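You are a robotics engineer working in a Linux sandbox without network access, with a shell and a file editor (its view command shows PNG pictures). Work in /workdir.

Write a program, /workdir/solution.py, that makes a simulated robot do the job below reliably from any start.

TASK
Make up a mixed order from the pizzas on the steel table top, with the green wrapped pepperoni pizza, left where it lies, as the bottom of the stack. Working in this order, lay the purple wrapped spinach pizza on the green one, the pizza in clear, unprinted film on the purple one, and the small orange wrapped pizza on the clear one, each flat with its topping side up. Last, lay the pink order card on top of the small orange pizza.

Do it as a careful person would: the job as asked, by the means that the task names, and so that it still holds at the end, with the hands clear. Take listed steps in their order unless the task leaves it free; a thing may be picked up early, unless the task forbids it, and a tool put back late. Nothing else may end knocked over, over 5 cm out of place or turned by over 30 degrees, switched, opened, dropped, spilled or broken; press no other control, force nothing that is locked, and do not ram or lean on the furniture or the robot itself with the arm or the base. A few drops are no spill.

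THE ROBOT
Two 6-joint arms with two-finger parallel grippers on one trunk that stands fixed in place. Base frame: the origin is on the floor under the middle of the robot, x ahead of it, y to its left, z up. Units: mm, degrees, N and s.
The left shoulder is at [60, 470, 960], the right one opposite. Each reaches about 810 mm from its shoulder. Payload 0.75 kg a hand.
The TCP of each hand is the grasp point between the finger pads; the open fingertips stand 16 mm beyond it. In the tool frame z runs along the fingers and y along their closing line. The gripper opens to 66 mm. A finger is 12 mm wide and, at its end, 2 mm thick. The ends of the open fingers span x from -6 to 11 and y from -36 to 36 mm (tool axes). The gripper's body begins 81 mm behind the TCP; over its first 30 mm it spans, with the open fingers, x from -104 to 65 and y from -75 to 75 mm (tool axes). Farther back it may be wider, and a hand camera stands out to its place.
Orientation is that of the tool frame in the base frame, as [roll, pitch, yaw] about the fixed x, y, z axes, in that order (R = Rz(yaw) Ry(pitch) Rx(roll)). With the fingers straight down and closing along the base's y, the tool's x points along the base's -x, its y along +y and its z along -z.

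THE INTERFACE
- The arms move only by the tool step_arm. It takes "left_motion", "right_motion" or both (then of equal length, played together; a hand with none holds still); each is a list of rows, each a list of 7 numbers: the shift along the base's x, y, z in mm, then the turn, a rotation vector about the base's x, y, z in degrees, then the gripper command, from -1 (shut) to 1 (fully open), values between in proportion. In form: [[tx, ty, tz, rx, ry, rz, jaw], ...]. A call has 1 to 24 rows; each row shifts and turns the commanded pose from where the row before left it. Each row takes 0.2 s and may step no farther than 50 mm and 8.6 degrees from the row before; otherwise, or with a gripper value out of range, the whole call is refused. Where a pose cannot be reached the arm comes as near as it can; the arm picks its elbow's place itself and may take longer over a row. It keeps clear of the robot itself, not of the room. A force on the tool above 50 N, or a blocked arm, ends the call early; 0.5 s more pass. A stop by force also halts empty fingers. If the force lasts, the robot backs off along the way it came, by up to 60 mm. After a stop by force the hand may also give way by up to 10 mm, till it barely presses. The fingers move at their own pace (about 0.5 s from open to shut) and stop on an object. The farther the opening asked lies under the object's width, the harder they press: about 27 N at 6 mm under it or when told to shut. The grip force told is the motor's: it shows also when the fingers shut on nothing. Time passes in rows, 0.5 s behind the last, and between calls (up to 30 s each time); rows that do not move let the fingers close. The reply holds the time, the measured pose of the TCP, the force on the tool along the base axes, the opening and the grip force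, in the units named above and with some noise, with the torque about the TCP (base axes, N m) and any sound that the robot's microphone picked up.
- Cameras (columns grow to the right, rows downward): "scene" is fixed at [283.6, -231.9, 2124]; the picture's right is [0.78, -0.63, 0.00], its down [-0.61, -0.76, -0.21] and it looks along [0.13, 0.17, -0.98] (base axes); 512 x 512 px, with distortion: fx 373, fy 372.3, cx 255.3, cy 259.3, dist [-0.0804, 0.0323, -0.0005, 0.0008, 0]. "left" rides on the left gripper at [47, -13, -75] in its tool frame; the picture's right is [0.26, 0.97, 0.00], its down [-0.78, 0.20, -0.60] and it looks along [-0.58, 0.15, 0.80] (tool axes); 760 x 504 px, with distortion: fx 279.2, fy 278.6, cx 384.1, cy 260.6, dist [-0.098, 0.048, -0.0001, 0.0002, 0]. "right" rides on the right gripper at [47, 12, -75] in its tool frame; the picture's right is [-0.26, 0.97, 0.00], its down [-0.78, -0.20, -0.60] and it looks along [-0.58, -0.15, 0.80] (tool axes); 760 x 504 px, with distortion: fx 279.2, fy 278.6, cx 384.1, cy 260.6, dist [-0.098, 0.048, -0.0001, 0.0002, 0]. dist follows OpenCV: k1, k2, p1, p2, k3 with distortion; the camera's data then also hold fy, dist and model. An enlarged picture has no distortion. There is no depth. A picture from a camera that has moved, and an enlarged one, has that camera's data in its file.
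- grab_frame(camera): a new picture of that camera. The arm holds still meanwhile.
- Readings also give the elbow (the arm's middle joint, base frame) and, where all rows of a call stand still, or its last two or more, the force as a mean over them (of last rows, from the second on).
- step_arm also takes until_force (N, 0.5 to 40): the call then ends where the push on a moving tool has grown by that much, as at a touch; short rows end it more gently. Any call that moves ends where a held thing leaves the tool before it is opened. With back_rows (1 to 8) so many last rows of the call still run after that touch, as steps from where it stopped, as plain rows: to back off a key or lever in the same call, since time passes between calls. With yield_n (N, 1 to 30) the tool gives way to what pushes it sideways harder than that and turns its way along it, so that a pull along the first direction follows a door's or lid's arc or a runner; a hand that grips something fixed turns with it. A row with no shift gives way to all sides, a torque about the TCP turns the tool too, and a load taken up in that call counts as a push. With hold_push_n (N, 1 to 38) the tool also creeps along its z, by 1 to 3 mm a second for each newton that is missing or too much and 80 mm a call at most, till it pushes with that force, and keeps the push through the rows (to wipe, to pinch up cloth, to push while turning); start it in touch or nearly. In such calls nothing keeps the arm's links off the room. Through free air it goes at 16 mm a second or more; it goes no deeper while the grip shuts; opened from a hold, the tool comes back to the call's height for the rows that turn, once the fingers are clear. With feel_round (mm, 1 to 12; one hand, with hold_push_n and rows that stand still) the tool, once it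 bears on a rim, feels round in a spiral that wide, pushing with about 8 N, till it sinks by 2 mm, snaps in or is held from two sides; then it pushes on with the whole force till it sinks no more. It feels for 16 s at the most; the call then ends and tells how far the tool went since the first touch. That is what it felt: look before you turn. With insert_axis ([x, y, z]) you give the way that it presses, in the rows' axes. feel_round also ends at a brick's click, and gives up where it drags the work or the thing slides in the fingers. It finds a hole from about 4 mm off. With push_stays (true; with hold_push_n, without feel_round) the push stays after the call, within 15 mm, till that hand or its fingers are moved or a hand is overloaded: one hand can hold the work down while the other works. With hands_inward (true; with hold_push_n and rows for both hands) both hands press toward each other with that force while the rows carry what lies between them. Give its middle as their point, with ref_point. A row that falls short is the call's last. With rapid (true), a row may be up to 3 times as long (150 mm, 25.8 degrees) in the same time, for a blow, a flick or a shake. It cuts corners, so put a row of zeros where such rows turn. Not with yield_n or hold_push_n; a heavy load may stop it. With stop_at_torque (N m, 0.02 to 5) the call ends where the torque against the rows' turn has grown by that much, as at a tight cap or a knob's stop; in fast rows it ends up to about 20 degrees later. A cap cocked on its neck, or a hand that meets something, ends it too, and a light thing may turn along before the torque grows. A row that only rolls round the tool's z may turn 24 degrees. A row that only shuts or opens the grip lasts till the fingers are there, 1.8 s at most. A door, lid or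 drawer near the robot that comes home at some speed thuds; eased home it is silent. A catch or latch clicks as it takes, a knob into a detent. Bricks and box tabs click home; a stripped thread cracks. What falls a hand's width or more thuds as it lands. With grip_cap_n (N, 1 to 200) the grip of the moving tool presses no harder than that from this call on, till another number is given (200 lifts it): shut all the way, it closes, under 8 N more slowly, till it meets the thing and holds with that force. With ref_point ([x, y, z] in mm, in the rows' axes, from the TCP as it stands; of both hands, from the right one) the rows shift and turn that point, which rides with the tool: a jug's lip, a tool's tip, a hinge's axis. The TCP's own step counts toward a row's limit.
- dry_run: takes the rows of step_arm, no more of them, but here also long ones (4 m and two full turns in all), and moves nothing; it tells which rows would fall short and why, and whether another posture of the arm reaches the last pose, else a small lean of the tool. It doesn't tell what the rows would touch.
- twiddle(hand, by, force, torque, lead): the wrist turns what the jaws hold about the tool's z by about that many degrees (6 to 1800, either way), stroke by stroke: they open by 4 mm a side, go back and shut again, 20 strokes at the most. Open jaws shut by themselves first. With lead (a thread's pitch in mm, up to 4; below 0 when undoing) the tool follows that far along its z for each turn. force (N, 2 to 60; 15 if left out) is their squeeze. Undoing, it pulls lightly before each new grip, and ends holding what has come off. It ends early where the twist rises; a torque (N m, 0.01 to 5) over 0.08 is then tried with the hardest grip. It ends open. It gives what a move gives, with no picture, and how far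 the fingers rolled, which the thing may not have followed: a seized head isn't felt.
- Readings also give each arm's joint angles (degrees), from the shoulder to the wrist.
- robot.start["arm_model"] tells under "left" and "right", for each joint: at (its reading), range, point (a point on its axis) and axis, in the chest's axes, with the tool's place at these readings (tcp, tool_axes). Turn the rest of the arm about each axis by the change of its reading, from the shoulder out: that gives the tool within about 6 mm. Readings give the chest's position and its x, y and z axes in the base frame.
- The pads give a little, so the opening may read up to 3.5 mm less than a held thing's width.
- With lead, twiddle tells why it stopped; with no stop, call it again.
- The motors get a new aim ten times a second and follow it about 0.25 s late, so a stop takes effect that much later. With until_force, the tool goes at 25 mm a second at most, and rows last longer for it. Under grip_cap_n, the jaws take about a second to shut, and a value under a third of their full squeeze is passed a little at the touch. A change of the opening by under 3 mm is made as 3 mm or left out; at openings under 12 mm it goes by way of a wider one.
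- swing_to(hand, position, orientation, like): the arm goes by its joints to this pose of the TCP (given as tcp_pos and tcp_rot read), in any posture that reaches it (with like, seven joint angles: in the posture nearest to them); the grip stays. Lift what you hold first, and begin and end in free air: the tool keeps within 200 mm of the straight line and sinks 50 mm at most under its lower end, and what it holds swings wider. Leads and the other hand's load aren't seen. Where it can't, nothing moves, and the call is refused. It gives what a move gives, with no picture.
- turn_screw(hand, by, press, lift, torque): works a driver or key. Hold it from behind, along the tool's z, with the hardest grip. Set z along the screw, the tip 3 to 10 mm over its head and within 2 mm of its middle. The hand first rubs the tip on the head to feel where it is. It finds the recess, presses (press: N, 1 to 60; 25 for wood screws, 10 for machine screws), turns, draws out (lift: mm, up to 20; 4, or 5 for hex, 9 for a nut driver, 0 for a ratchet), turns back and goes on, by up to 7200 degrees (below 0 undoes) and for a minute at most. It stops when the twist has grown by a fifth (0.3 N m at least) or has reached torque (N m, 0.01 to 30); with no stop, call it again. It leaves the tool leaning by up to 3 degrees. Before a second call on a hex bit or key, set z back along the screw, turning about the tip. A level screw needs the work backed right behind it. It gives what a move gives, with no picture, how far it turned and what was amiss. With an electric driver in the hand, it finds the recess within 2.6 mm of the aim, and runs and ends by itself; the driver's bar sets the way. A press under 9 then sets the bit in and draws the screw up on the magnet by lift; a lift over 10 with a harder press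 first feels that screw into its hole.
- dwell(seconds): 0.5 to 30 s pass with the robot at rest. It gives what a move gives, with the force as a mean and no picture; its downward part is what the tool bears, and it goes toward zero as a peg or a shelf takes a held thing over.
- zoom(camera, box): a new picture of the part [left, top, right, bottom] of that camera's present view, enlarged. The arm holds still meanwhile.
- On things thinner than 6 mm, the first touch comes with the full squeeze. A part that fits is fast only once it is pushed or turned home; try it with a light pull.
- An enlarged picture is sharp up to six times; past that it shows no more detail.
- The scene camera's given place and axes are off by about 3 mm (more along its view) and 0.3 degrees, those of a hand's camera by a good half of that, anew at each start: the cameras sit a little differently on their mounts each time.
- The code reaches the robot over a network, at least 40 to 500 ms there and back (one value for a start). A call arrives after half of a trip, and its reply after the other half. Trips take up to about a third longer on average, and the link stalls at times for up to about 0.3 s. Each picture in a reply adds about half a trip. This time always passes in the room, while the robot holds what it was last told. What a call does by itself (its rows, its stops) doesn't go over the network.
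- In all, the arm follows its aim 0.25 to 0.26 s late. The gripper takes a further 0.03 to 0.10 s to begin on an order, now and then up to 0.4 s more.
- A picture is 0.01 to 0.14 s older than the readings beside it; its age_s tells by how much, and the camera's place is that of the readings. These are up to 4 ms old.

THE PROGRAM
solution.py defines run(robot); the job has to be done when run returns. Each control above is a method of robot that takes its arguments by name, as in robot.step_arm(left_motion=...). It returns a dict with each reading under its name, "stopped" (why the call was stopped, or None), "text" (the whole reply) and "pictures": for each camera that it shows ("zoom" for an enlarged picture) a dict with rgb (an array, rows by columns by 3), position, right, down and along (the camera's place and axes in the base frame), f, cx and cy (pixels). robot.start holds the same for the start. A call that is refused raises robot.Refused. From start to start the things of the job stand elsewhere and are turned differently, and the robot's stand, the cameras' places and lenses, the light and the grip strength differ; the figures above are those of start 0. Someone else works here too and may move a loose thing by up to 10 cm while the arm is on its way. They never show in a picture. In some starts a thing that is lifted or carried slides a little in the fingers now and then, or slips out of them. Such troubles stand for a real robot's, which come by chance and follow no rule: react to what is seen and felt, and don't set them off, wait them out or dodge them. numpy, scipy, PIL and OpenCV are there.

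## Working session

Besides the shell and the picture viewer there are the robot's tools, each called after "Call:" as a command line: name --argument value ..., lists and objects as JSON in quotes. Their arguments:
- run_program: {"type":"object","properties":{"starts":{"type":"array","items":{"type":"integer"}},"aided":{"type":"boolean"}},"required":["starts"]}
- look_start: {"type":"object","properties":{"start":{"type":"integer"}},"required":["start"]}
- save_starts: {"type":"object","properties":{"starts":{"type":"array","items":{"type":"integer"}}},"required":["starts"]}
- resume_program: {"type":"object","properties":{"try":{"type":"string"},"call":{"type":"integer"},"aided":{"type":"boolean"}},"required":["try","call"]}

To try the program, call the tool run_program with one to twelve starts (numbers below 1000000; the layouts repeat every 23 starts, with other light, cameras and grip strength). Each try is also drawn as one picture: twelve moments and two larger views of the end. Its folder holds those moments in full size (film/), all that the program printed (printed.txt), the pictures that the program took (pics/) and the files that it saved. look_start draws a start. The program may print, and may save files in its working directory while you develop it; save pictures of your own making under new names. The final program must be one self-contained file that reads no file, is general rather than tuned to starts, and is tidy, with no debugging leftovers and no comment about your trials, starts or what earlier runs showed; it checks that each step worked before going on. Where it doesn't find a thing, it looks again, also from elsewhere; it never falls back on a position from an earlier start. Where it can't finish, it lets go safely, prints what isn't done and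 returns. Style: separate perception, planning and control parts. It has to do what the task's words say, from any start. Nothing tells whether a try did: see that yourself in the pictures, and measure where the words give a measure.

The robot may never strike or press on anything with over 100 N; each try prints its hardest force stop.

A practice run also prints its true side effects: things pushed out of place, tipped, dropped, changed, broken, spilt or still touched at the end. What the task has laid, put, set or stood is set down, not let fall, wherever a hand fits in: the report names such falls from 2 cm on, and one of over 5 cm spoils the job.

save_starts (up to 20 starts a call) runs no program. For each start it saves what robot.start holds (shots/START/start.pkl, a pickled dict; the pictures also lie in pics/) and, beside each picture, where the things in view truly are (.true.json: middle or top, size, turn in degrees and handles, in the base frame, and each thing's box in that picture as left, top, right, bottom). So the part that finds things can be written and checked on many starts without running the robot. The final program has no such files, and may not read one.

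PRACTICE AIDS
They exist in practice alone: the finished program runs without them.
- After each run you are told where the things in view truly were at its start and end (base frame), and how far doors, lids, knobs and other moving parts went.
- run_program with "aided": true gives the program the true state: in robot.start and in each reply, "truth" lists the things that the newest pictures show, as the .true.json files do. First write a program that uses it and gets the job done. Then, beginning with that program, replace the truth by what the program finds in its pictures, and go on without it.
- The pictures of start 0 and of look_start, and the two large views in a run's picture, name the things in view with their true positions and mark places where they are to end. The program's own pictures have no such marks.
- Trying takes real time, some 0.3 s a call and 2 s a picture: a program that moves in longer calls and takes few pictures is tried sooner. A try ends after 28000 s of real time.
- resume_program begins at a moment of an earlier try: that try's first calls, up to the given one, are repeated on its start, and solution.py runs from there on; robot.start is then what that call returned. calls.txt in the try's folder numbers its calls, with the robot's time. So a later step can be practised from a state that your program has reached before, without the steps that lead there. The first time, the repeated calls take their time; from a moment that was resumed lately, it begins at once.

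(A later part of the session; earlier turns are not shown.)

```bash
cd /workdir && cat src/g_job.py
```

```text
# ------------------------------------------------------------------ the job

WORK_MIDDLE, WORK_REACH = (700, 0), (300, 800)      # the area in front of the robot that is searched
PIZZA_WEIGHT = 4.2          # N
CENTRED = 10.0              # a pizza this near the middle of the one below needs no more pushing
ASKEW = 20.0                # one this far off it can't be left so
# For the calibration: the pizza's place in the row, counted from the hand's side, then the
# hand's yaw outward from the arm's line, its pitch and its roll.
CALIBRATION_VIEWS = ((0, 0, 5, 0), (0, 25, 25, -30), (0, 20, 0, 50), (1, 35, 30, 40), (1, 15, 0, 0), (2, 30, 5, 0))


class Job:
    def __init__(self, robot):
        self.robot = robot
        self.calibration = Calibration({hand: Chain(robot.start, hand) for hand in HANDS})
        self.arms = {hand: Arm(robot, hand, self.calibration) for hand in HANDS}
        self.camera = SceneCamera(robot)
        self.world = World(Table(np.array([500, 0, WORKTOP_HEIGHT]), heading(0)), {})
        self.card = None
        self.busy = None        # the arm that is away from its rest
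        self.way_down = []      # poses that lead a held thing back onto the table

    # -------- looking

    def zoom(self, centre, reach):
        return self.calibration.scene(self.camera.zoom(centre, reach))

    def overview(self):
        return self.calibration.scene(self.camera.whole())

    def look_at(self, hand, point, side=15, pitch=10, roll=0):
        """Point a hand's camera at a point; returns the arm, or None if it can't get there."""
        move = self.approach(view_moves(self.arms[hand].reach, point, side, pitch, roll), FULL_OPENING)
        return move and self.arms[hand]

    def views(self):
        """Pictures to search in: the whole scene, enlarged parts of it, then views from the hands."""
        table = self.world.table
        spots = [table.point + table.inward * 100 + table.along * aside for aside in (0, -280, 280, -560, 560)]
        self.rest()
        yield self.overview()
        for spot in spots:
            yield self.zoom(spot, 310)
        for spot in spots:
            arm = self.look_at(self.reaches(spot)[0].hand, spot)
            if arm:
                picture = self.calibration.hand_view(arm.hand, arm.joints, arm.picture())
                self.rest()
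                yield picture

    def glance(self, pizza, reach=45):
        """The pizza, if it is within `reach` of where it is expected."""
        picture = self.zoom(pizza.top, pizza.radius + reach + 10)
        return dev_seen(  #DEV
            find_pizza(picture, pizza.kind, pizza.top, reach, pizza.radius))  #DEV
        return find_pizza(picture, pizza.kind, pizza.top, reach, pizza.radius)

    def search(self, kind, floors, pictures):
        """A pizza that lies flat anywhere over the table, at one of the heights `floors`."""
        radius = self.world.pizzas[kind].radius if kind in self.world.pizzas else None
        for picture in pictures:
            for floor in floors:
                top = at_height(WORK_MIDDLE, floor + kind.thickness * (radius or np.mean(kind.radii)))
                pizza = find_pizza(picture, kind, top, WORK_REACH, radius)
                pizza = pizza and self.glance(pizza)
                if pizza:
                    return pizza
        return None

    def find_row(self):
        """Find the four pizzas and the table's edge."""
        z, row = self.calibration.table_z, []
        for kind in STACK_ORDER:
            row.append(self.search(kind, [z], self.views()))
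            if row[-1] is None:
                raise Trouble(f"the {kind.name} isn't to be seen")
        table = find_table(self.overview(), row, z)
        if table is None:
            raise Trouble("the table's edge isn't to be seen")
        table = trace_table([self.zoom(pizza.top, pizza.radius + 60) for pizza in row], table, row)
        self.world = World(table, dict(zip(STACK_ORDER, row)))

    def calibrate(self, hand):
        """Look at the pizzas from several postures, and fit the calibration to what is seen."""
        for place, side, pitch, roll in CALIBRATION_VIEWS:
            pizza = sorted(self.world.pizzas.values(), key=lambda pizza: -SIDE[hand] * pizza.top[1])[place]
            arm = self.look_at(hand, pizza.top, side, pitch, roll)
            if arm is None:
                continue
            top = at_height(pizza.top, self.calibration.table_z + pizza.thickness)
            raw, close = self.camera.zoom(top, pizza.radius + 30), arm.picture()
            overhead = self.calibration.scene(raw)
            pizza = find_pizza(overhead, pizza.kind, top, 110, pizza.radius)
            matched = pizza and match_top(overhead, self.calibration.hand_view(hand, arm.joints, close),
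                                          pizza.top, pizza.radius)
            print('view', hand, place, pizza and pizza.kind.name, matched and len(matched[0]))  #DEV
            if matched:
                self.world.pizzas[pizza.kind] = pizza
                rays = (matched[0] - overhead.position) @ overhead.axes
                self.calibration.add(Sighting(hand, arm.joints, raw, rays, close, matched[1], pizza.thickness))
        if self.calibration.count(hand) < 3:
            raise Trouble(f"the {hand} camera's pictures don't match those from above")

    def survey(self):
        for arm in self.arms.values():
            self.busy = arm
            self.rest()
        self.find_row()
        for hand in reversed(HANDS):
            if self.calibration.count(hand) < 3:
                self.calibrate(hand)
        self.find_row()
        dev_calib(self)  #DEV
        with suppress(Trouble):
            self.locate_card(self.world.pizzas[GREEN])
        return True

    def slide(self, points, z):
        """Points seen from above, moved along their lines of sight to another height."""
        return self.calibration.scene(self.camera.frame).slide(points, z)

    def locate(self, kind, base):
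        """Find a pizza on the table, on `base` or leaning on it, and note where it is."""
        known = self.world.pizzas[kind]
        seen = self.glance(known) or self.search(kind, [self.world.table.z, base.top[2]], self.views())
        if seen is None:
            raise Trouble(f"the {kind.name} isn't to be seen")
        top = seen.top
        for _ in range(2):
            top = self.slide(top, self.world.floor(top, base, known.radius) + known.thickness)
        self.world.pizzas[kind] = replace(known, top=top)
        if abs(top[2] - seen.top[2]) > 3: dev_seen(self.world.pizzas[kind])  #DEV
        return self.world.pizzas[kind]

    def follow(self, kind):
        """Note where the stack's top pizza is now; a covered one stays as it was last seen."""
        known = self.world.pizzas[kind]
        covered = any(other.top[2] > known.top[2] and level_distance(other.top, known.top) < known.radius
                      for other in self.world.pizzas.values())
        seen = not covered and self.glance(known, 110)
        if seen:
            self.world.pizzas[kind] = replace(known, top=seen.top)
        return self.world.pizzas[kind]

    def glance_card(self, near):
        return dev_seen(  #DEV
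            find_card(self.zoom(near, 130), near, 50))  #DEV
        return find_card(self.zoom(near, 130), near, 50)

    def search_card(self):
        for picture in self.views():
            card = find_card(picture, at_height(WORK_MIDDLE, self.world.table.z), WORK_REACH)
            card = card and self.glance_card(card.middle)
            if card:
                return card
        raise Trouble("the card isn't to be seen")

    def locate_card(self, base):
        """Find the card, on the table or on `base`, and note where it is."""
        card = self.card and self.glance_card(self.card.middle)
        if not (card and card.whole):
            card = self.search_card()
        self.card = Card(self.slide(card.corners, self.world.floor(card.middle, base) + CARD_THICKNESS))
        return self.card

    # -------- moving

    def approach(self, moves, opening):
        """Take a hand to the beginning of the first move that can be made, and return that move."""
        for move in moves:
            arm = self.arms[move.hand]
            route = arm.reach.route(arm.joints, move.poses, self.world)
            if route:
                if self.busy is not arm:
                    self.rest()
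                self.busy = arm
                arm.grip(opening)
                if arm.travel(route):
                    return move
        return None

    def rest(self):
        """Take the hand that is at work up and back to its rest."""
        arm, table = self.busy, self.world.table
        if arm is None:
            return
        posture = rest_posture(arm.reach, table)
        if not (arm.command_known and self.approach([Move(arm.hand, [arm.reach.pose(posture)])], FULL_OPENING)):
            arm.move(arm.reach.way_up(arm.joints, table.z + SAFE_HEIGHT), free=False)
            halfway = (arm.joints + posture) / 2 - [0, 15, 0, 0, 0, 0]
            if not (arm.swing(posture) or arm.swing(halfway) and arm.swing(posture)):
                raise Trouble(f"the {arm.hand} arm finds no way back to its rest")
        self.busy = None

    def reaches(self, point):
        """Both arms' reaches, the one nearer to the point first."""
        return sorted((arm.reach for arm in self.arms.values()),
                      key=lambda reach: level_distance(point, reach.chain.shoulder))

    def let_go(self):
        """After trouble: set down what is still held, and take the hand clear."""
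        arm, way_down, self.way_down = self.busy, self.way_down, []
        if arm is None:
            return
        with suppress(Trouble):
            arm.move([arm.pose], free=False)
        with suppress(Trouble):
            if arm.holding and way_down:
                arm.move(way_down, 10, free=False)
        for _ in range(3):
            with suppress(Trouble):
                arm.load = (0.0, 0.0)
                if arm.holding:
                    arm.release()
                arm.move(arm.reach.way_out(arm.joints, 20 if arm.opening == 0 else 0), 15, free=False)
                self.rest()
                return
        raise Trouble(f"the {arm.hand} hand doesn't come clear")

    def drag(self, spots, shift, force):
        """Press the fingertips on a thing and slide it; False if no arm can."""
        move = self.approach(drag_moves(self.reaches(spots[0]), self.world, spots, shift), DRAG_OPENING)
        if move is None:
            return False
        arm, (_, on, moved, off) = self.busy, move.poses
        arm.move([on], 5, free=False)
        arm.press_along(moved, force)
        dev_truth(self, 'dragged %s %s' % (shift, arm.reading[arm.hand + '_wrist_force']))  #DEV
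        arm.move([off], 8, free=False)
        self.rest()
        return True

    def pull(self, pulled, clear):
        """Slide the gripped thing over the table, and leave it there."""
        self.busy.move([pulled], 4, free=False)
        self.busy.release()
        self.busy.move([clear], 12)

    # -------- the pizzas

    def sound_top(self, kind):
        """The stack's top pizza; None if it has been moved, and is being put right first."""
        top, place = self.follow(kind), STACK_ORDER.index(kind)
        askew = place and level_distance(top.top, self.world.pizzas[STACK_ORDER[place - 1]].top) > ASKEW
        return None if askew and not self.stack_pizza(kind) else top

    def stack_pizza(self, kind):
        """Do the next thing toward having a pizza on the stack; True once it is seen there."""
        base = self.sound_top(STACK_ORDER[STACK_ORDER.index(kind) - 1])
        if base is None:
            return False
        dev_sabotage(self, 'before', kind)  #DEV
        pizza = self.locate(kind, base)
        off_middle = level_distance(pizza.top, base.top)
        print('== pizza', kind.name, 'off %.0f overhang %.0f' % (off_middle, pizza.radius - self.world.table.depth(pizza.top)))  #DEV
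        if off_middle < CENTRED:
            return True
        if off_middle < base.radius - 15:
            return not (self.push(pizza, base.top) or off_middle > ASKEW
                        and self.drag(press_spots(self.world, pizza), at_height(base.top - pizza.top, 0), 2))
        if not self.guard_card(pizza, base) and self.take_pizza(pizza):
            self.lay_pizza(pizza, base)
        return False

    def push(self, pizza, target):
        """Push a pizza by its rim till its middle is over `target`; False if no arm can."""
        reaches = sorted(self.reaches(pizza.top), key=lambda reach: self.arms[reach.hand] is not self.busy)
        move = self.approach(push_moves(reaches, self.world, pizza, target), 0)
        if move is None:
            return False
        self.busy.move(move.poses[1:2], 5, free=False)
        self.world.pizzas[pizza.kind] = replace(pizza, top=at_height(target, pizza.top[2]))
        self.busy.move(move.poses[2:], 12)
        return True

    def take_pizza(self, pizza):
        """Clamp a pizza's rim; False if it had moved, or first had to come farther over the edge."""
        move = self.approach((move for reach in self.reaches(pizza.top)
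                              for move in grip_moves(reach.hand, self.world, pizza, GRIP_SHARE * pizza.radius, 5)
                              if move.depth > 12), FULL_OPENING)
        if move is None:
            if not self.drag(press_spots(self.world, pizza), way_to_edge(self.world, pizza, 32), 10):
                raise Trouble(f"no arm reaches the {pizza.kind.name}")
            return False
        arm, (_, grip, *pull) = self.busy, move.poses
        seen = self.glance(pizza)
        if seen is None or level_distance(seen.top, pizza.top) > 5:
            return False
        arm.move([grip], 8, free=False)
        arm.grip(pizza.thickness + 8, pizza.thickness + 2, 0)
        dev_truth(self, 'gripped depth %.0f width %.1f of %.1f force %.1f' % (move.depth, arm.width, pizza.thickness, arm.reading[arm.hand + '_grip_force']))  #DEV
        if not -7 < arm.width - pizza.thickness < 12:
            raise Trouble(f"the fingers closed to {arm.width:.0f} mm, not on the {pizza.kind.name}")
        if pull:
            self.pull(*pull)
        return not pull

    def check_hold(self, hold, width):
        """The hold on a pizza as it is seen and felt now; `width` was the opening before the lift."""
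        arm = self.busy
        expected = hold.pizza_at(arm.pose)
        seen = self.glance(expected, 70)
        print('held: width %.1f -> %.1f' % (width, arm.width), seen and (seen.top - expected.top) @ arm.pose.rot)  #DEV
        if not arm.holding:
            raise Trouble(f"the {expected.kind.name} has slipped out of the fingers")
        return Hold(replace(expected, top=(seen or expected).top), arm.pose, arm.width - width)

    def plan_lay(self, hold, base):
        arm = self.busy
        for move in lay_moves(arm.hand, self.world, arm.aim, hold, base):
            if arm.reach.path(arm.joints, move.poses):
                return move.poses
        raise Trouble("the stack is out of the arm's reach")

    def lay_pizza(self, pizza, base):
        """Carry the clamped pizza low along the table's edge, then over the stack, and set it down."""
        arm = self.busy
        hold, width, grip = Hold(pizza, arm.pose), arm.width, arm.aim
        arm.load, self.way_down = (PIZZA_WEIGHT, pizza.radius - hold.depth + TIP), [grip]
        arm.move([Pose(grip.tip + UP * 15, hand_rot(arm.hand, yaw_of(grip.ahead), hold.pitch))], 5, free=False)
        hold = self.check_hold(hold, width)
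        beside = self.plan_lay(hold, base)[0]
        if hold.firm and level_distance(beside.tip, grip.tip) > 20:
            dev_sabotage(self, 'low', pizza.kind, beside)  #DEV
            arm.move([beside], 20)
            self.way_down = [Pose(at_height(beside.tip, grip.tip[2]), grip.rot)]
            hold = self.check_hold(hold, width)
        if not hold.firm:
            raise Trouble(f"the {pizza.kind.name} has slid in the fingers")
        base = self.follow(base.kind)
        beside, raised, above, _ = self.plan_lay(hold, base)
        self.way_down[:0] = [raised, beside]
        dev_sabotage(self, 'high', pizza.kind, raised, above)  #DEV
        arm.move([beside, raised, above], 15)
        hold = self.check_hold(hold, width)
        above, down = self.plan_lay(hold, base)[2:]
        arm.move([above, down], 4, free=False)
        dev_truth(self, 'down')  #DEV
        self.way_down = []
        arm.release()
        self.world.pizzas[pizza.kind] = hold.pizza_at(down)
        arm.move([down.shifted(-down.ahead * (hold.depth + 18))], 10, free=False)

    # -------- the card

    def place_card(self):
        """Do the next thing toward having the card on the stack; True once it is seen there."""
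        base = self.sound_top(ORANGE)
        if base is None:
            return False
        dev_sabotage(self, 'before', None)  #DEV
        card = self.locate_card(base)
        off_middle = level_distance(card.middle, base.top)
        print('== card off %.0f overhang %.1f' % (off_middle, -self.world.table.depth(card.corners).min()))  #DEV
        if off_middle < base.radius:
            return True
        if self.take_card(card):
            self.lay_card(card, base)
        return False

    def guard_card(self, pizza, base):
        """Slide the card back if the pizza has drawn it so far out that it would fall; True if so."""
        if self.card is None or level_distance(self.card.middle, pizza.top) > pizza.radius + 120:
            return False
        table, card = self.world.table, self.glance_card(self.card.middle)
        if card is None or table.depth(card.middle) > 6:
            self.card = card or self.card
            return False
        card = self.locate_card(base)
        print('! guard card', table.depth(card.middle).round())  #DEV
        if self.take_card(card):
            back = self.busy.aim.shifted(table.inward * min(20 - table.depth(card.middle),
                                                            -table.depth(self.busy.aim.tip) - 2 * EDGE_GAP))
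            self.pull(back, back.shifted(-back.ahead * (PINCH_DEPTH + 12)))
        return True

    def take_card(self, card):
        """Pinch the card's edge; False if it had moved, or first had to come farther over the edge."""
        move = self.approach((move for reach in self.reaches(card.middle)
                              for move in grip_moves(reach.hand, self.world, card, PINCH_DEPTH, 2)
                              if move.depth > 4.5 and card.whole), FULL_OPENING)
        if move is None:
            shift = way_to_edge(self.world, card, PINCH_DEPTH + 2 * EDGE_GAP)
            away = heading(yaw_of(card.middle - self.world.pizzas[GREEN].top))
            if not self.drag([card.middle + away * card.extent(away) * share for share in (0, 0.35, 0.7)], shift, 4):
                raise Trouble("no arm reaches the card")
            return False
        arm, (_, pinch, *pull) = self.busy, move.poses
        seen = self.glance_card(card.middle)
        if seen is None or level_distance(seen.middle, card.middle) > 4:
            return False
        arm.move([pinch], 6, free=False)
        arm.grip(0)
        dev_truth(self, 'pinched depth %.0f width %.1f' % (move.depth, arm.width))  #DEV
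        if not arm.holding:
            raise Trouble("the fingers shut beside the card")
        if pull:
            self.pull(*pull)
        return not pull

    def lay_card(self, card, base):
        arm = self.busy
        self.way_down = [arm.aim.shifted(UP * 20), arm.aim]
        arm.move(self.way_down[:1], 6, free=False)
        seen = self.glance_card(card.middle + UP * 20)
        if not arm.holding:
            raise Trouble("the card didn't come along with the hand")
        if not (seen and seen.whole):
            seen = Card(card.corners + UP * 20)
        move = next((move for move in card_moves(arm.reach, arm.pose, seen, base)
                     if arm.reach.path(arm.joints, move.poses)), None)
        if move is None:
            raise Trouble("the stack's top is out of the arm's reach")
        *carry, dip, down, out, up = move.poses
        self.way_down[:0] = carry[-2::-1]
        dev_sabotage(self, 'high', None, *carry[-2:])  #DEV
        arm.move(carry, 18)
        arm.move([dip], 5, free=False)
        dev_truth(self, 'dip')  #DEV
        self.way_down, self.card = [], None
        arm.grip(CARD_OPENING)
        arm.move([down], 4, free=False)
        dev_truth(self, 'down')  #DEV
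        arm.move([out, up], 6, free=False)

    # -------- the whole

    def work_at(self, step):
        """Repeat a step until it sees its work done; after trouble, clear up and begin it anew."""
        troubles = 0
        for _ in range(14):
            try:
                if step():
                    return
            except (Trouble, self.robot.Refused) as trouble:
                print(f"Trouble: {trouble}")
                dev_truth(self, 'trouble', 'scene')  #DEV
                self.let_go()
                troubles += 1
                if troubles > 3:
                    raise
        raise Trouble("too many attempts")


def run(robot):
    dev_start(robot)  #DEV
    job = Job(robot)
    steps = [("find the pizzas and the table", job.survey)]
    for base, kind in zip(STACK_ORDER, STACK_ORDER[1:]):
        steps.append((f"lay the {kind.name} on the {base.name}", lambda kind=kind: job.stack_pizza(kind)))
    steps.append(("lay the order card on the orange pizza", job.place_card))
    try:
        while steps:
            job.work_at(steps[0][1])
            print(f"Done: {steps.pop(0)[0]}.")
        job.rest()
    except (Trouble, robot.Refused) as trouble:
        print(f"Stopped, as {trouble}. Not done: {'; '.join(name for name, _ in steps)}.")
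    finally:  #DEV
        dev_end(job)  #DEV
```

```bash
cd /workdir && cat src/e_plan.py
```

```text
# ------------------------------------------------------------------ planning

GRIP_SHARE = 0.45           # how far the fingers should reach over a pizza's rim, of its radius
PINCH_DEPTH = 16.0          # how far they should reach over the card's edge
CARD_OPENING = 24.0         # lets the card tip down between the fingers
DRAG_OPENING = 14.0         # two fingertips side by side keep a dragged thing from turning
EDGE_GAP = 3.0              # between the lower fingertip and the table or the stack
SAFE_HEIGHT = 200.0         # of the TCP over the table, for swings and long moves


@dataclass
class Pose:
    """A pose of the hand, given by the point between its fingertips."""
    tip: np.ndarray
    rot: np.ndarray

    @classmethod
    def of_tcp(cls, position, rot):
        return cls(position + rot[:, 2] * TIP, rot)

    @property
    def tcp(self):
        return self.tip - self.ahead * TIP

    @property
    def ahead(self):
        return self.rot[:, 2]

    def shifted(self, shift):
        return Pose(self.tip + shift, self.rot)

    def at_height(self, z):
        return Pose(at_height(self.tip, z), self.rot)


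def hand_rot(hand, yaw, pitch=0.0, roll=0.0):
    """Fingers pointing toward `yaw` and down by `pitch`.

    At roll 0 one finger is above the other, with the camera on the inner side; at roll 90 they
    are side by side, with the camera below.
    """
    flat = np.array([[0, 0, 1.0], [0, 1.0, 0], [-1.0, 0, 0]])
    return turn(UP * yaw) @ turn([0, pitch, 0]) @ turn([SIDE[hand] * (roll - 90), 0, 0]) @ flat


def hand_outline(opening):
    """Points on the outside of the fingers, the gripper's body and its camera, from between the fingertips."""
    fingers = [(x, side * (opening / 2 + thick), -back)
               for back, thick, wide in ((0, 3, 5), (20, 11, 9), (40, 20, 13), (65, 38, 18), (97, 42, 25))
               for x in (-wide, wide) for side in (-1, 1)]
    body = [(x, side * y, -back) for back in (97, 130) for side in (-1, 1)
            for x, y in ((-104, 30), (-70, 30), (-35, 75), (35, 75), (65, 35))]
    camera = [(x, side * 40, -back) for x, back in ((75, 72), (95, 100)) for side in (-1, 1)]
    return np.array(fingers + body + camera, float)


@dataclass
class World:
    """What has been seen of the table and of the pizzas that lie on it."""
    table: Table
    pizzas: dict

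    def floor(self, middle, base, radius=0.0):
        """The height under the middle of a thing that lies on `base` or on the table, or of a disc that leans."""
        beyond = level_distance(middle, base.top) - base.radius
        share = 1.0 if beyond <= 0 else radius / (radius + beyond) * np.clip((radius + 2 - beyond) / 16, 0, 1)
        return self.table.z + share * (base.top[2] - self.table.z)

    def clearance(self, pose, opening, handled=None):
        """The least gap between a hand and the table or any pizza but the handled one."""
        points = pose.tip + hand_outline(opening) @ pose.rot.T
        gaps = [np.maximum(-self.table.depth(points), points[:, 2] - self.table.z)]
        for pizza in self.pizzas.values():
            if pizza.kind is not getattr(handled, "kind", None):
                beside = np.linalg.norm((points - pizza.top)[:, :2], axis=1) - pizza.radius
                gaps.append(np.maximum(beside, points[:, 2] - pizza.top[2]))
        return float(np.min(gaps))


class Reach:
    """Which ways one arm can go; poses are true ones, joint angles are as they are read."""

    def __init__(self, hand, calibration):
        self.hand, self.calibration = hand, calibration

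    @property
    def chain(self):
        return self.calibration.chains[self.hand]

    def pose(self, joints):
        return Pose.of_tcp(*self.chain.forward(joints))

    def bearing(self, point):
        return yaw_of(point - self.chain.shoulder)

    def allows(self, joints, margin=2.0):
        """Inside the joints' ranges, not folded onto itself, and with neither elbow nor wrist straight."""
        low, high = self.chain.limits.T
        return min(*(joints - low - 1), *(high - joints - 1),
                   joints[2] - 26, 164 - joints[2], abs(joints[4]) - 10) > margin

    @staticmethod
    def untwisted(joints):
        return abs(joints[3]) < 110

    def postures(self, pose):
        """Joint angles for a pose, with the forearm not twisted over."""
        near = [-SIDE[self.hand] * self.bearing(pose.tcp - 200 * pose.ahead), 10, 120, 0, -50, 90]
        joints = self.chain.inverse(pose.tcp, pose.rot, near)
        if joints is None:
            return []
        both = (np.array([joints, joints * [1, 1, 1, 1, -1, 1] + [0, 0, 0, 180, 0, 180]]) + 180) % 360 - 180
        return [posture for posture in both[np.argsort(np.abs(both[:, 3]))]
                if self.allows(posture) and self.untwisted(posture)]

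    def path(self, joints, poses, step=25.0, margin=2.0):
        """Joint angles, row by row, for straight moves through poses; None if the arm can't."""
        rows = []
        for goal in poses:
            start = self.pose(joints)
            shift, twist = goal.tip - start.tip, turn_between(start.rot, goal.rot)
            count = int(np.ceil(max(np.linalg.norm(shift), 5 * np.linalg.norm(twist), 0.1) / step))
            for share in np.arange(1, count + 1) / count:
                pose = Pose(start.tip + shift * share, turn(twist * share) @ start.rot)
                last, joints = joints, self.chain.inverse(pose.tcp, pose.rot, joints)
                if joints is None or not self.allows(joints, margin) or np.abs(joints - last).max() > 25:
                    return None
                rows.append(joints)
        return rows

    def route(self, joints, poses, world):
        """A way to the first pose from which the others can be gone through; None if there is none.

        It is given as the poses to pass, the posture to swing to then (or None), and more poses.
        """
        def leads_on(rows):
            return rows and self.untwisted(rows[-1]) and self.path(rows[-1], poses)

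        def free(rows):
            return all(world.clearance(self.pose(row), FULL_OPENING) > margin for row in rows)

        here, goal, safe = self.pose(joints), poses[0], world.table.z + SAFE_HEIGHT
        margin = min([40] + [world.clearance(end, FULL_OPENING) - 2 for end in (here, goal)])
        rows = self.path(joints, [goal])
        if leads_on(rows) and free(rows):
            return [goal], None, []
        rise = self.way_up(joints, safe)
        for nearer in (0, 50, 100):
            above = goal.at_height(max(safe, goal.tip[2])).shifted(-heading(self.bearing(goal.tip)) * nearer)
            descent = [goal.shifted(UP * (above.tip[2] - goal.tip[2]) / 3), goal]
            rows = self.path(joints, rise + [above] + descent)
            if leads_on(rows) and free(rows):
                return rise + [above] + descent, None, []
            for posture in self.postures(above):
                rows = self.path(posture, descent)
                if leads_on(rows) and free(rows):
                    return rise, posture, descent
        return None

    def way_up(self, joints, height):
        """The pose straight above the hand that is nearest to a height, as a list; empty if there is none."""
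        here = self.pose(joints)
        ways = ([here.at_height(z)] for z in np.arange(height, here.tip[2], -15))
        return next((way for way in ways if self.path(joints, way, margin=0.5)), [])

    def way_out(self, joints, rise):
        """Poses that raise the hand a little and draw it back along its fingers; empty if there are none."""
        here = self.pose(joints).shifted(UP * rise)
        ways = ([here, here.shifted(-here.ahead * back)] for back in (85, 70, 55, 40, 20))
        return next((way for way in ways if self.path(joints, way, margin=0.5)), [])


@dataclass
class Move:
    """Poses for one hand; it goes to the first through free air."""
    hand: str
    poses: list
    depth: float = 0.0      # of a grip


@dataclass
class Hold:
    """A pizza in the fingers, as it lay when the hand was at `pose`."""
    pizza: Pizza
    pose: Pose
    gape: float = 0.0       # how far its weight has prised the fingers open

    @property
    def pitch(self):
        """A carried pizza droops, so the fingers point up a little."""
        return -3 - np.clip(1.5 * self.gape, 0, 4)

    @property
    def depth(self):
        return self.pizza.radius - level_distance(self.pizza.top, self.pose.tip)

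    @property
    def firm(self):
        return self.gape < 3.5 and self.depth > 0.6 * GRIP_SHARE * self.pizza.radius

    def pizza_at(self, pose):
        lever = turn(UP * (yaw_of(pose.ahead) - yaw_of(self.pose.ahead))) @ (self.pizza.top - self.pose.tip)
        return replace(self.pizza, top=pose.tip + at_height(lever, self.pizza.thickness / 2 - 1))


def rest_posture(reach, table):
    """Joint angles that keep an arm high and out of the scene camera's view of the table."""
    tip = at_height(reach.chain.shoulder + [320, SIDE[reach.hand] * 60, 0], table.z + SAFE_HEIGHT)
    return reach.postures(Pose(tip, hand_rot(reach.hand, reach.bearing(tip))))[0]


def view_moves(reach, point, side, pitch, roll):
    """Ways to look at a point with the hand's camera, the nearest to the wished one first."""
    hand, outward = reach.hand, SIDE[reach.hand]
    for distance in (250, 215):
        for more_pitch in (0, -12, 12):
            for more_side in (0, 10, -10, 20, -20):
                yaw = reach.bearing(point) + outward * (side + more_side)
                slope = np.radians(38 + max(pitch + more_pitch, 0) / 3)
                sight = heading(yaw + outward * 15 * np.cos(np.radians(roll))) * np.cos(slope) - UP * np.sin(slope)
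                yield Move(hand, [Pose.of_tcp(point - sight * distance,
                                              hand_rot(hand, yaw, pitch + more_pitch, roll))])


def grip_moves(hand, world, thing, depth, rise):
    """Ways to slip the fingers `depth` deep over what overhangs the table: a stand-off and the grip.

    The hand is `rise` higher than the thing's middle, so that it doesn't press it down.  Where the
    thing overhangs too little, two more poses draw it farther out and take the opened fingers off it.
    """
    table = world.table
    for skew in (0, 8, -8, 16, -16, 25, -25, 35, -35):
        yaw = yaw_of(table.inward) - SIDE[hand] * skew
        ahead = heading(yaw)
        rim = thing.middle + UP * rise - ahead * thing.extent(ahead)
        room = min(depth, (-table.depth(rim) - EDGE_GAP - 5 * abs(ahead @ table.along)) / (ahead @ table.inward))
        poses = [Pose(rim + ahead * room, hand_rot(hand, yaw))]
        if room < 0.94 * depth - 2:
            poses.append(poses[0].shifted(-table.inward * (depth - room + 2)))
            poses.append(poses[1].shifted(-ahead * (room + 12)))
        for stand_off in (40, 25, 12):
            ready = Pose(rim - ahead * stand_off, poses[0].rot)
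            if room > 3 and all(world.clearance(pose, FULL_OPENING, thing) > 2 for pose in (ready, poses[0])):
                yield Move(hand, [ready] + poses, room)


def lay_moves(hand, world, start, hold, base):
    """Ways to carry a held pizza low over the table and onto `base`, those nearest its middle first.

    The pizza ends as far in as it can while the lower finger has room to open.
    """
    table, pizza = world.table, hold.pizza_at(start)
    lever, lift = at_height(pizza.middle - start.tip, 0), base.top[2] + pizza.thickness / 2 + 28
    options = []
    for skew in np.arange(-40, 41, 5.0):
        yaw = yaw_of(table.inward) + skew
        rot, held = hand_rot(hand, yaw, -0.5), turn(UP * (yaw - yaw_of(start.ahead))) @ lever
        down = Pose(base.top - held / np.linalg.norm(held) * base.radius + UP * (pizza.thickness / 2 + 1), rot)
        while world.clearance(down, FULL_OPENING, pizza) < EDGE_GAP + 2:
            blocked = World(table, {}).clearance(down, FULL_OPENING) < EDGE_GAP + 2
            down = down.shifted(-table.inward if blocked else -heading(yaw))
        off_middle = level_distance(down.tip + held, base.top)
        if off_middle < base.radius - 15 and table.depth((down.tip + held + base.top) / 2) > 12:
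            options.append((off_middle + 0.3 * abs(skew + SIDE[hand] * 20), down))
    for _, down in sorted(options, key=lambda option: option[0]):
        gap = level_distance(pizza.top, base.top) - pizza.radius - base.radius - 45
        beside = start.shifted(table.along * np.sign((base.top - pizza.top) @ table.along) * max(gap, 0))
        above = Pose(at_height(down.tip, lift), hand_rot(hand, yaw_of(down.ahead), hold.pitch))
        raised = Pose(at_height(beside.tip, lift), hand_rot(hand, yaw_of(start.ahead), hold.pitch))
        yield Move(hand, [beside, raised, above, down])


def push_moves(reaches, world, pizza, target):
    """Ways to push a pizza's middle to `target` with shut fingers: before, after, and drawn back."""
    way = heading(yaw_of(target - pizza.top))
    begin = pizza.middle - way * (pizza.radius + 18)
    end = at_height(target, begin[2]) - way * pizza.radius
    for reach in reaches:
        for pitch, roll in ((10, 0), (0, 0), (20, 0), (50, 90), (35, 90), (70, 90)):
            for skew in (0, 12, -12, 25, -25, 45, -45):
                rot = hand_rot(reach.hand, yaw_of(way) + skew, pitch, roll)
                poses = [Pose(begin, rot), Pose(end, rot), Pose(begin, rot)]
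                if all(world.clearance(pose, 0, pizza) > 2 for pose in poses):
                    yield Move(reach.hand, poses)


def press_spots(world, pizza):
    """Spots on the near side of a pizza's top."""
    return [pizza.top - world.table.inward * (pizza.radius - inside) for inside in (55, 40, 25)]


def drag_moves(reaches, world, spots, shift):
    """Ways to press the fingertips on one of the spots and draw it along: above, on, moved, off."""
    for pitch in (75, 60, 48, 38, 28, 20):
        for skew in (0, 25, -25):
            for reach in reaches:
                rot = hand_rot(reach.hand, reach.bearing(spots[0]) + SIDE[reach.hand] * skew, pitch, 90)
                for spot in spots:
                    on = Pose(spot + UP * 6 * np.cos(np.radians(pitch)), rot)
                    poses = [on.shifted(UP * 25), on, on.shifted(shift), on.shifted(shift + UP * 60)]
                    if all(world.clearance(pose, DRAG_OPENING) > 0 for pose in poses):
                        yield Move(reach.hand, poses)


def way_to_edge(world, thing, overhang):
    """The shift that makes a thing overhang the table's edge by so much, clear of the other pizzas."""
    table = world.table
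    others = [pizza for pizza in world.pizzas.values() if pizza is not thing]
    half_width, depth = thing.extent(table.along), thing.extent(table.inward) - overhang

    def cost(shift):
        overlap = sum(max(0, half_width + other.radius + 15 * share
                          - level_distance(thing.middle + shift * share, other.top))
                      for other in others for share in np.linspace(0.2, 1, 5))
        return 10 * overlap + np.linalg.norm(shift)

    return min((table.inward * (depth - table.depth(thing.middle)) + table.along * aside
                for aside in range(-250, 251, 5)), key=cost)


def card_moves(reach, start, card, base):
    """Ways to carry the held card over `base` and dip its far edge onto it.

    The last three poses are for the opened hand: the lower finger lets the near edge down,
    draws out from under it, and rises.
    """
    held = (card.corners - start.tip) @ start.rot * [1, 0, 1]
    for short in (0, 20, 40, 60):
        for skew in (25, 35, 16, 45):
            yaw = reach.bearing(base.top) + SIDE[reach.hand] * skew
            level, dipped, steep = (hand_rot(reach.hand, yaw, pitch) for pitch in (0, 27, 42))
            flat_tip = base.top - heading(yaw) * short - level @ held.mean(axis=0)
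            far = held[np.argmax(held[:, 2])]
            dip = Pose(flat_tip + (level - dipped) @ far + UP * 3, dipped)
            opened = steep[:, 1] * np.sign(steep[2, 1]) * (CARD_OPENING / 2 + 3)
            down = Pose(flat_tip + opened + UP * 5, steep)
            out = down.shifted(UP * 5 - heading(yaw) * (18 - held[:, 2].min()))
            above = dip.shifted(UP * 18)
            raised = Pose(at_height(start.tip, above.tip[2]),
                          hand_rot(reach.hand, reach.bearing(start.tip) + SIDE[reach.hand] * skew, 27))
            yield Move(reach.hand, [start.at_height(above.tip[2]), raised, above, dip,
                                    down, out, out.shifted(UP * 40)])
```

```bash
cd /workdir && cat src/f_ctrl.py src/d_calib.py
```

```text
# ------------------------------------------------------------------ control

class Arm:
    """Moves one hand through true poses.

    The joints stop short of their command by friction and sag under weight, so the command leads
    them by that much.  How much it is, is learned from the moves through free air.
    """
    # Per joint, in degrees: friction, friction and sag per m of the arm's own leverage, sag per N m of load.
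    LAG = np.array([[0.15, 0, 0, 0], [0.53, 1.0, 1.8, 0.15], [0.43, 0, 1.4, 0.15],
                    [0.18, 0, 3.5, 0.5], [0.24, 0, 3.8, 0.5], [0.13, 0, 0, 0]])
    LAG_SPREAD = np.array([[0.05, 0, 0, 0], [0.1, 0.2, 0.3, 0.06], [0.08, 0.1, 0.5, 0.08],
                           [0.06, 0, 2, 0.3], [0.06, 0, 2, 0.3], [0.04, 0, 0, 0]])

    def __init__(self, robot, hand, calibration):
        self.robot, self.hand = robot, hand
        self.chain, self.reach = calibration.nominal[hand], Reach(hand, calibration)
        self.reading = robot.start
        self.opening = FULL_OPENING
        self.load = (0.0, 0.0)      # downward force on the hand, and how far beyond the TCP it acts
        self.command = self.chain.forward(self.joints)
        self.command_known = False
        self.aim = self.pose        # where the last move was to end
        self.senses = np.zeros(6)   # which way each joint moved last
        self.lag = self.LAG.copy()
        self.lag_doubt = np.array([np.diag(spread ** 2) for spread in self.LAG_SPREAD])

    @property
    def joints(self):
        return np.array(self.reading[f"{self.hand}_joint angles"])[Chain.MOVING]

    @property
    def pose(self):
        return self.reach.pose(self.joints)

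    @property
    def width(self):
        return self.reading[f"{self.hand}_width"]

    @property
    def holding(self):
        return self.opening == 0 and self.width > 0.5

    def _lag_terms(self, joints):
        force, beyond = self.load
        own, load = self.chain.leverage(joints, beyond)
        return np.stack([-self.senses, -self.senses * np.abs(own), own, force * load], axis=1)

    def _learn(self, aim, moved):
        terms, misses = self._lag_terms(aim), self.joints - aim
        LOG.append(dict(cam='lag', hand=self.hand, terms=terms, misses=misses, moved=moved, lag=self.lag.copy()))  #DEV
        for joint in np.flatnonzero(moved & (np.abs(misses) < 1)):
            doubt = self.lag_doubt[joint] @ terms[joint]
            gain = doubt / (terms[joint] @ doubt + 0.1 ** 2)
            self.lag[joint] += gain * misses[joint]
            self.lag_doubt[joint] -= np.outer(gain, doubt)

    def _check_stop(self):
        stop = self.reading["stopped"] or next((key for key in self.reading if "out of reach" in key), None)
        if stop:
            lead = np.sum(self.lag * self._lag_terms(self.joints), axis=1)
            self.command, self.command_known = self.chain.forward(self.joints - lead), False
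            raise Trouble(f"the {self.hand} arm stopped: {stop}")

    def _play(self, commands, **options):
        """Send the arm through commanded poses, a row to each, or more where a row can't step so far."""
        rows, reached, (position, rot) = [], [], self.command
        for next_position, next_rot in commands:
            shift, twist = next_position - position, turn_between(rot, next_rot)
            count = 1 + int(max(np.linalg.norm(shift) / 45, np.linalg.norm(twist) / 8))
            for _ in range(count):
                position, rot = position + shift / count, turn(twist / count) @ rot
                rows.append([*(np.r_[shift, twist] / count).tolist(), 2 * self.opening / FULL_OPENING - 1])
                reached.append((position, rot))
        for first in range(0, len(rows), 24):
            self.reading = self.robot.step_arm(**{f"{self.hand}_motion": rows[first:first + 24]}, **options)
            self.command = reached[first:first + 24][-1]
            self._check_stop()

    def move(self, poses, step=25.0, free=True, **options):
        """Go straight through poses, by `step` mm a row; `free` says that nothing is touched."""
        if not poses:
            return
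        path = self.reach.path(self.joints, poses, step, 0.0)
        if path is None:
            raise Trouble(f"the {self.hand} arm can't go that way")
        last, runs, commands = self.joints, np.zeros(6), []
        for aim in path:
            moving = np.abs(aim - last) > 0.06
            senses = np.where(moving, np.sign(aim - last), self.senses)
            runs = runs * (senses == self.senses) + np.abs(aim - last) * moving
            last, self.senses = np.where(moving, aim, last), senses
            commands.append(self.chain.forward(aim - np.sum(self.lag * self._lag_terms(aim), axis=1)))
        self.aim = poses[-1]
        self._play(commands, **options)
        miss = np.linalg.norm(self.pose.tip - poses[-1].tip)
        dev_move(self, poses[-1], free)  #DEV
        if free and self.command_known:
            if miss > 15:
                raise Trouble(f"the {self.hand} hand is held {miss:.0f} mm off its aim")
            self._learn(last, runs > 0.4)

    def press_along(self, goal, force):
        """Bear down with a force and slide to `goal`; the robot shifts the commanded pose for that."""
        self.command_known = False
        self.move([self.aim] * 8 + [goal], 6, free=False, hold_push_n=force, insert_axis=[0, 0, -1])

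    def swing(self, aim):
        """Go by the joints to a posture, which fixes the commanded pose; False if the robot finds no way."""
        (position, rot), senses = self.chain.forward(aim), np.sign(aim - self.joints)
        try:
            self.reading = self.robot.swing_to(
                hand=self.hand, position=position.tolist(), like=np.insert(aim, 2, 0).tolist(),
                orientation=Rotation.from_matrix(rot).as_euler("xyz", degrees=True).tolist())
        except self.robot.Refused:
            print('swing refused', self.joints, aim)  #DEV
            return False
        dev_move(self, self.reach.pose(aim), 'swing')  #DEV
        self.command, self.command_known, self.senses = (position, rot), True, senses
        self._check_stop()
        return True

    def travel(self, route):
        """Go along a route; False if its swing can't be made."""
        before, posture, after = route
        self.move(before)
        if posture is not None and not self.swing(posture):
            return False
        self.move(after)
        return True

    def grip(self, *openings):
        """Take the fingers through openings; a stop on the way doesn't leave them half shut."""
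        for opening in openings:
            if opening != self.opening:
                self.opening = opening
                with suppress(Trouble):
                    self._play([self.command])

    def release(self):
        """Open by steps, so that the lower finger lets the thing down gently."""
        self.load = (0.0, 0.0)
        self.grip(*np.minimum(self.width + np.array([4, 10, 16, FULL_OPENING]), FULL_OPENING))

    def picture(self):
        """A new picture of the hand's camera, with that camera given in the tool's frame."""
        picture = Picture.of(self.robot.grab_frame(camera=self.hand)["pictures"][self.hand])
        rot = Rotation.from_euler("xyz", self.reading[f"{self.hand}_tcp_rot"], degrees=True).as_matrix()
        return replace(picture, position=(picture.position - self.reading[f"{self.hand}_tcp_pos"]) @ rot,
                       axes=rot.T @ picture.axes)


class SceneCamera:
    """Takes pictures from above; their camera is given as it is read, not as it is calibrated."""

    def __init__(self, robot):
        self.robot = robot
        self.frame = Picture.of(robot.start["pictures"]["scene"])

    def whole(self):
        return Picture.of(self.robot.grab_frame(camera="scene")["pictures"]["scene"])

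    def zoom(self, centre, reach):
        pixels = self.frame.project(centre + SPOKES * reach)
        size = np.array(self.frame.rgb.shape[1::-1])
        side = min(int(np.ptp(pixels, axis=0).max()), size.min())
        corner = np.clip((pixels.min(axis=0) + pixels.max(axis=0) - side) / 2, 0, size - side).astype(int)
        box = np.r_[corner, corner + side].tolist()
        return Picture.of(self.robot.zoom(camera="scene", box=box)["pictures"]["zoom"])


# ------------------------------------------------------------------ calibration

WORKTOP_HEIGHT = 900.0      # of a usual work table; only the first guess for the calibration


@dataclass
class Sighting:
    """Points on a pizza's top as the scene camera and a hand's camera saw them at one time."""
    hand: str
    joints: np.ndarray
    overhead: Picture
    rays: np.ndarray
    close: Picture      # with its camera given in the tool's frame
    pixels: np.ndarray
    height: float       # of the points above the table


class Calibration:
    """The table's height, and how the cameras and the arms differ from what the robot reads.

    `values` holds the table's height, the scene camera's shift and turn, and for each hand the
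    errors of its chain and its camera's turn.
    """
    SPREAD = np.r_[40, 3.5, 3.5, 7, [0.3] * 3,
                   np.tile([1.2, 1.2, 1.2, 3, 2, 3, 4, 4, 4, 0.4, 0.4, 1.5, 1.5, 1.5, 0.2, 0.2, 0.2], 2)]

    def __init__(self, nominal):
        self.nominal = nominal
        self.sightings = []
        self.camera_shifts = {hand: [] for hand in HANDS}
        self._set(np.zeros(len(self.SPREAD)))

    def _set(self, values):
        of_hands = dict(zip(HANDS, values[7:].reshape(2, -1)))
        self.values, self.table_z = values, WORKTOP_HEIGHT + values[0]
        self.chains = {hand: self.nominal[hand].corrected(errors[:-3]) for hand, errors in of_hands.items()}
        self.mounts = {hand: np.r_[np.median(self.camera_shifts[hand] or [np.zeros(3)], axis=0), errors[-3:]]
                       for hand, errors in of_hands.items()}

    def scene(self, picture):
        """A picture of the scene camera, with that camera where it truly is."""
        return picture.moved(self.values[1:7])

    def hand_view(self, hand, joints, picture):
        """A picture with its camera in the tool's frame, put into the base frame by the joints' readings."""
        position, rot = self.chains[hand].forward(joints)
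        picture = picture.moved(self.mounts[hand])
        return replace(picture, position=position + rot @ picture.position, axes=rot @ picture.axes)

    def _misses(self, seen):
        points = self.scene(seen.overhead).cast(seen.rays, self.table_z + seen.height)
        return (self.hand_view(seen.hand, seen.joints, seen.close).project(points) - seen.pixels).ravel()

    def _fit(self, sightings):
        """Fit all values; returns the worst sighting's error in pixels."""
        def residuals(values):
            self._set(values)
            return np.concatenate([self._misses(seen) * np.sqrt(10 / len(seen.pixels)) for seen in sightings]
                                  + [values / self.SPREAD])

        self._set(least_squares(residuals, 0 * self.values, x_scale=self.SPREAD, max_nfev=15).x)
        return max(np.sqrt(np.mean(self._misses(seen) ** 2)) for seen in sightings)

    def add(self, sighting):
        """Take in a sighting; if they don't all agree then, leave out the one that fits least."""
        self.sightings.append(sighting)
        self.camera_shifts[sighting.hand].append(camera_shift(sighting.close, sighting.hand))
        if self._fit(self.sightings) > 2.5 and len(self.sightings) > 1:
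            self.sightings = min(([seen for seen in self.sightings if seen is not odd]
                                  for odd in self.sightings), key=self._fit)
            self._fit(self.sightings)

    def count(self, hand):
        return sum(seen.hand == hand for seen in self.sightings)
```

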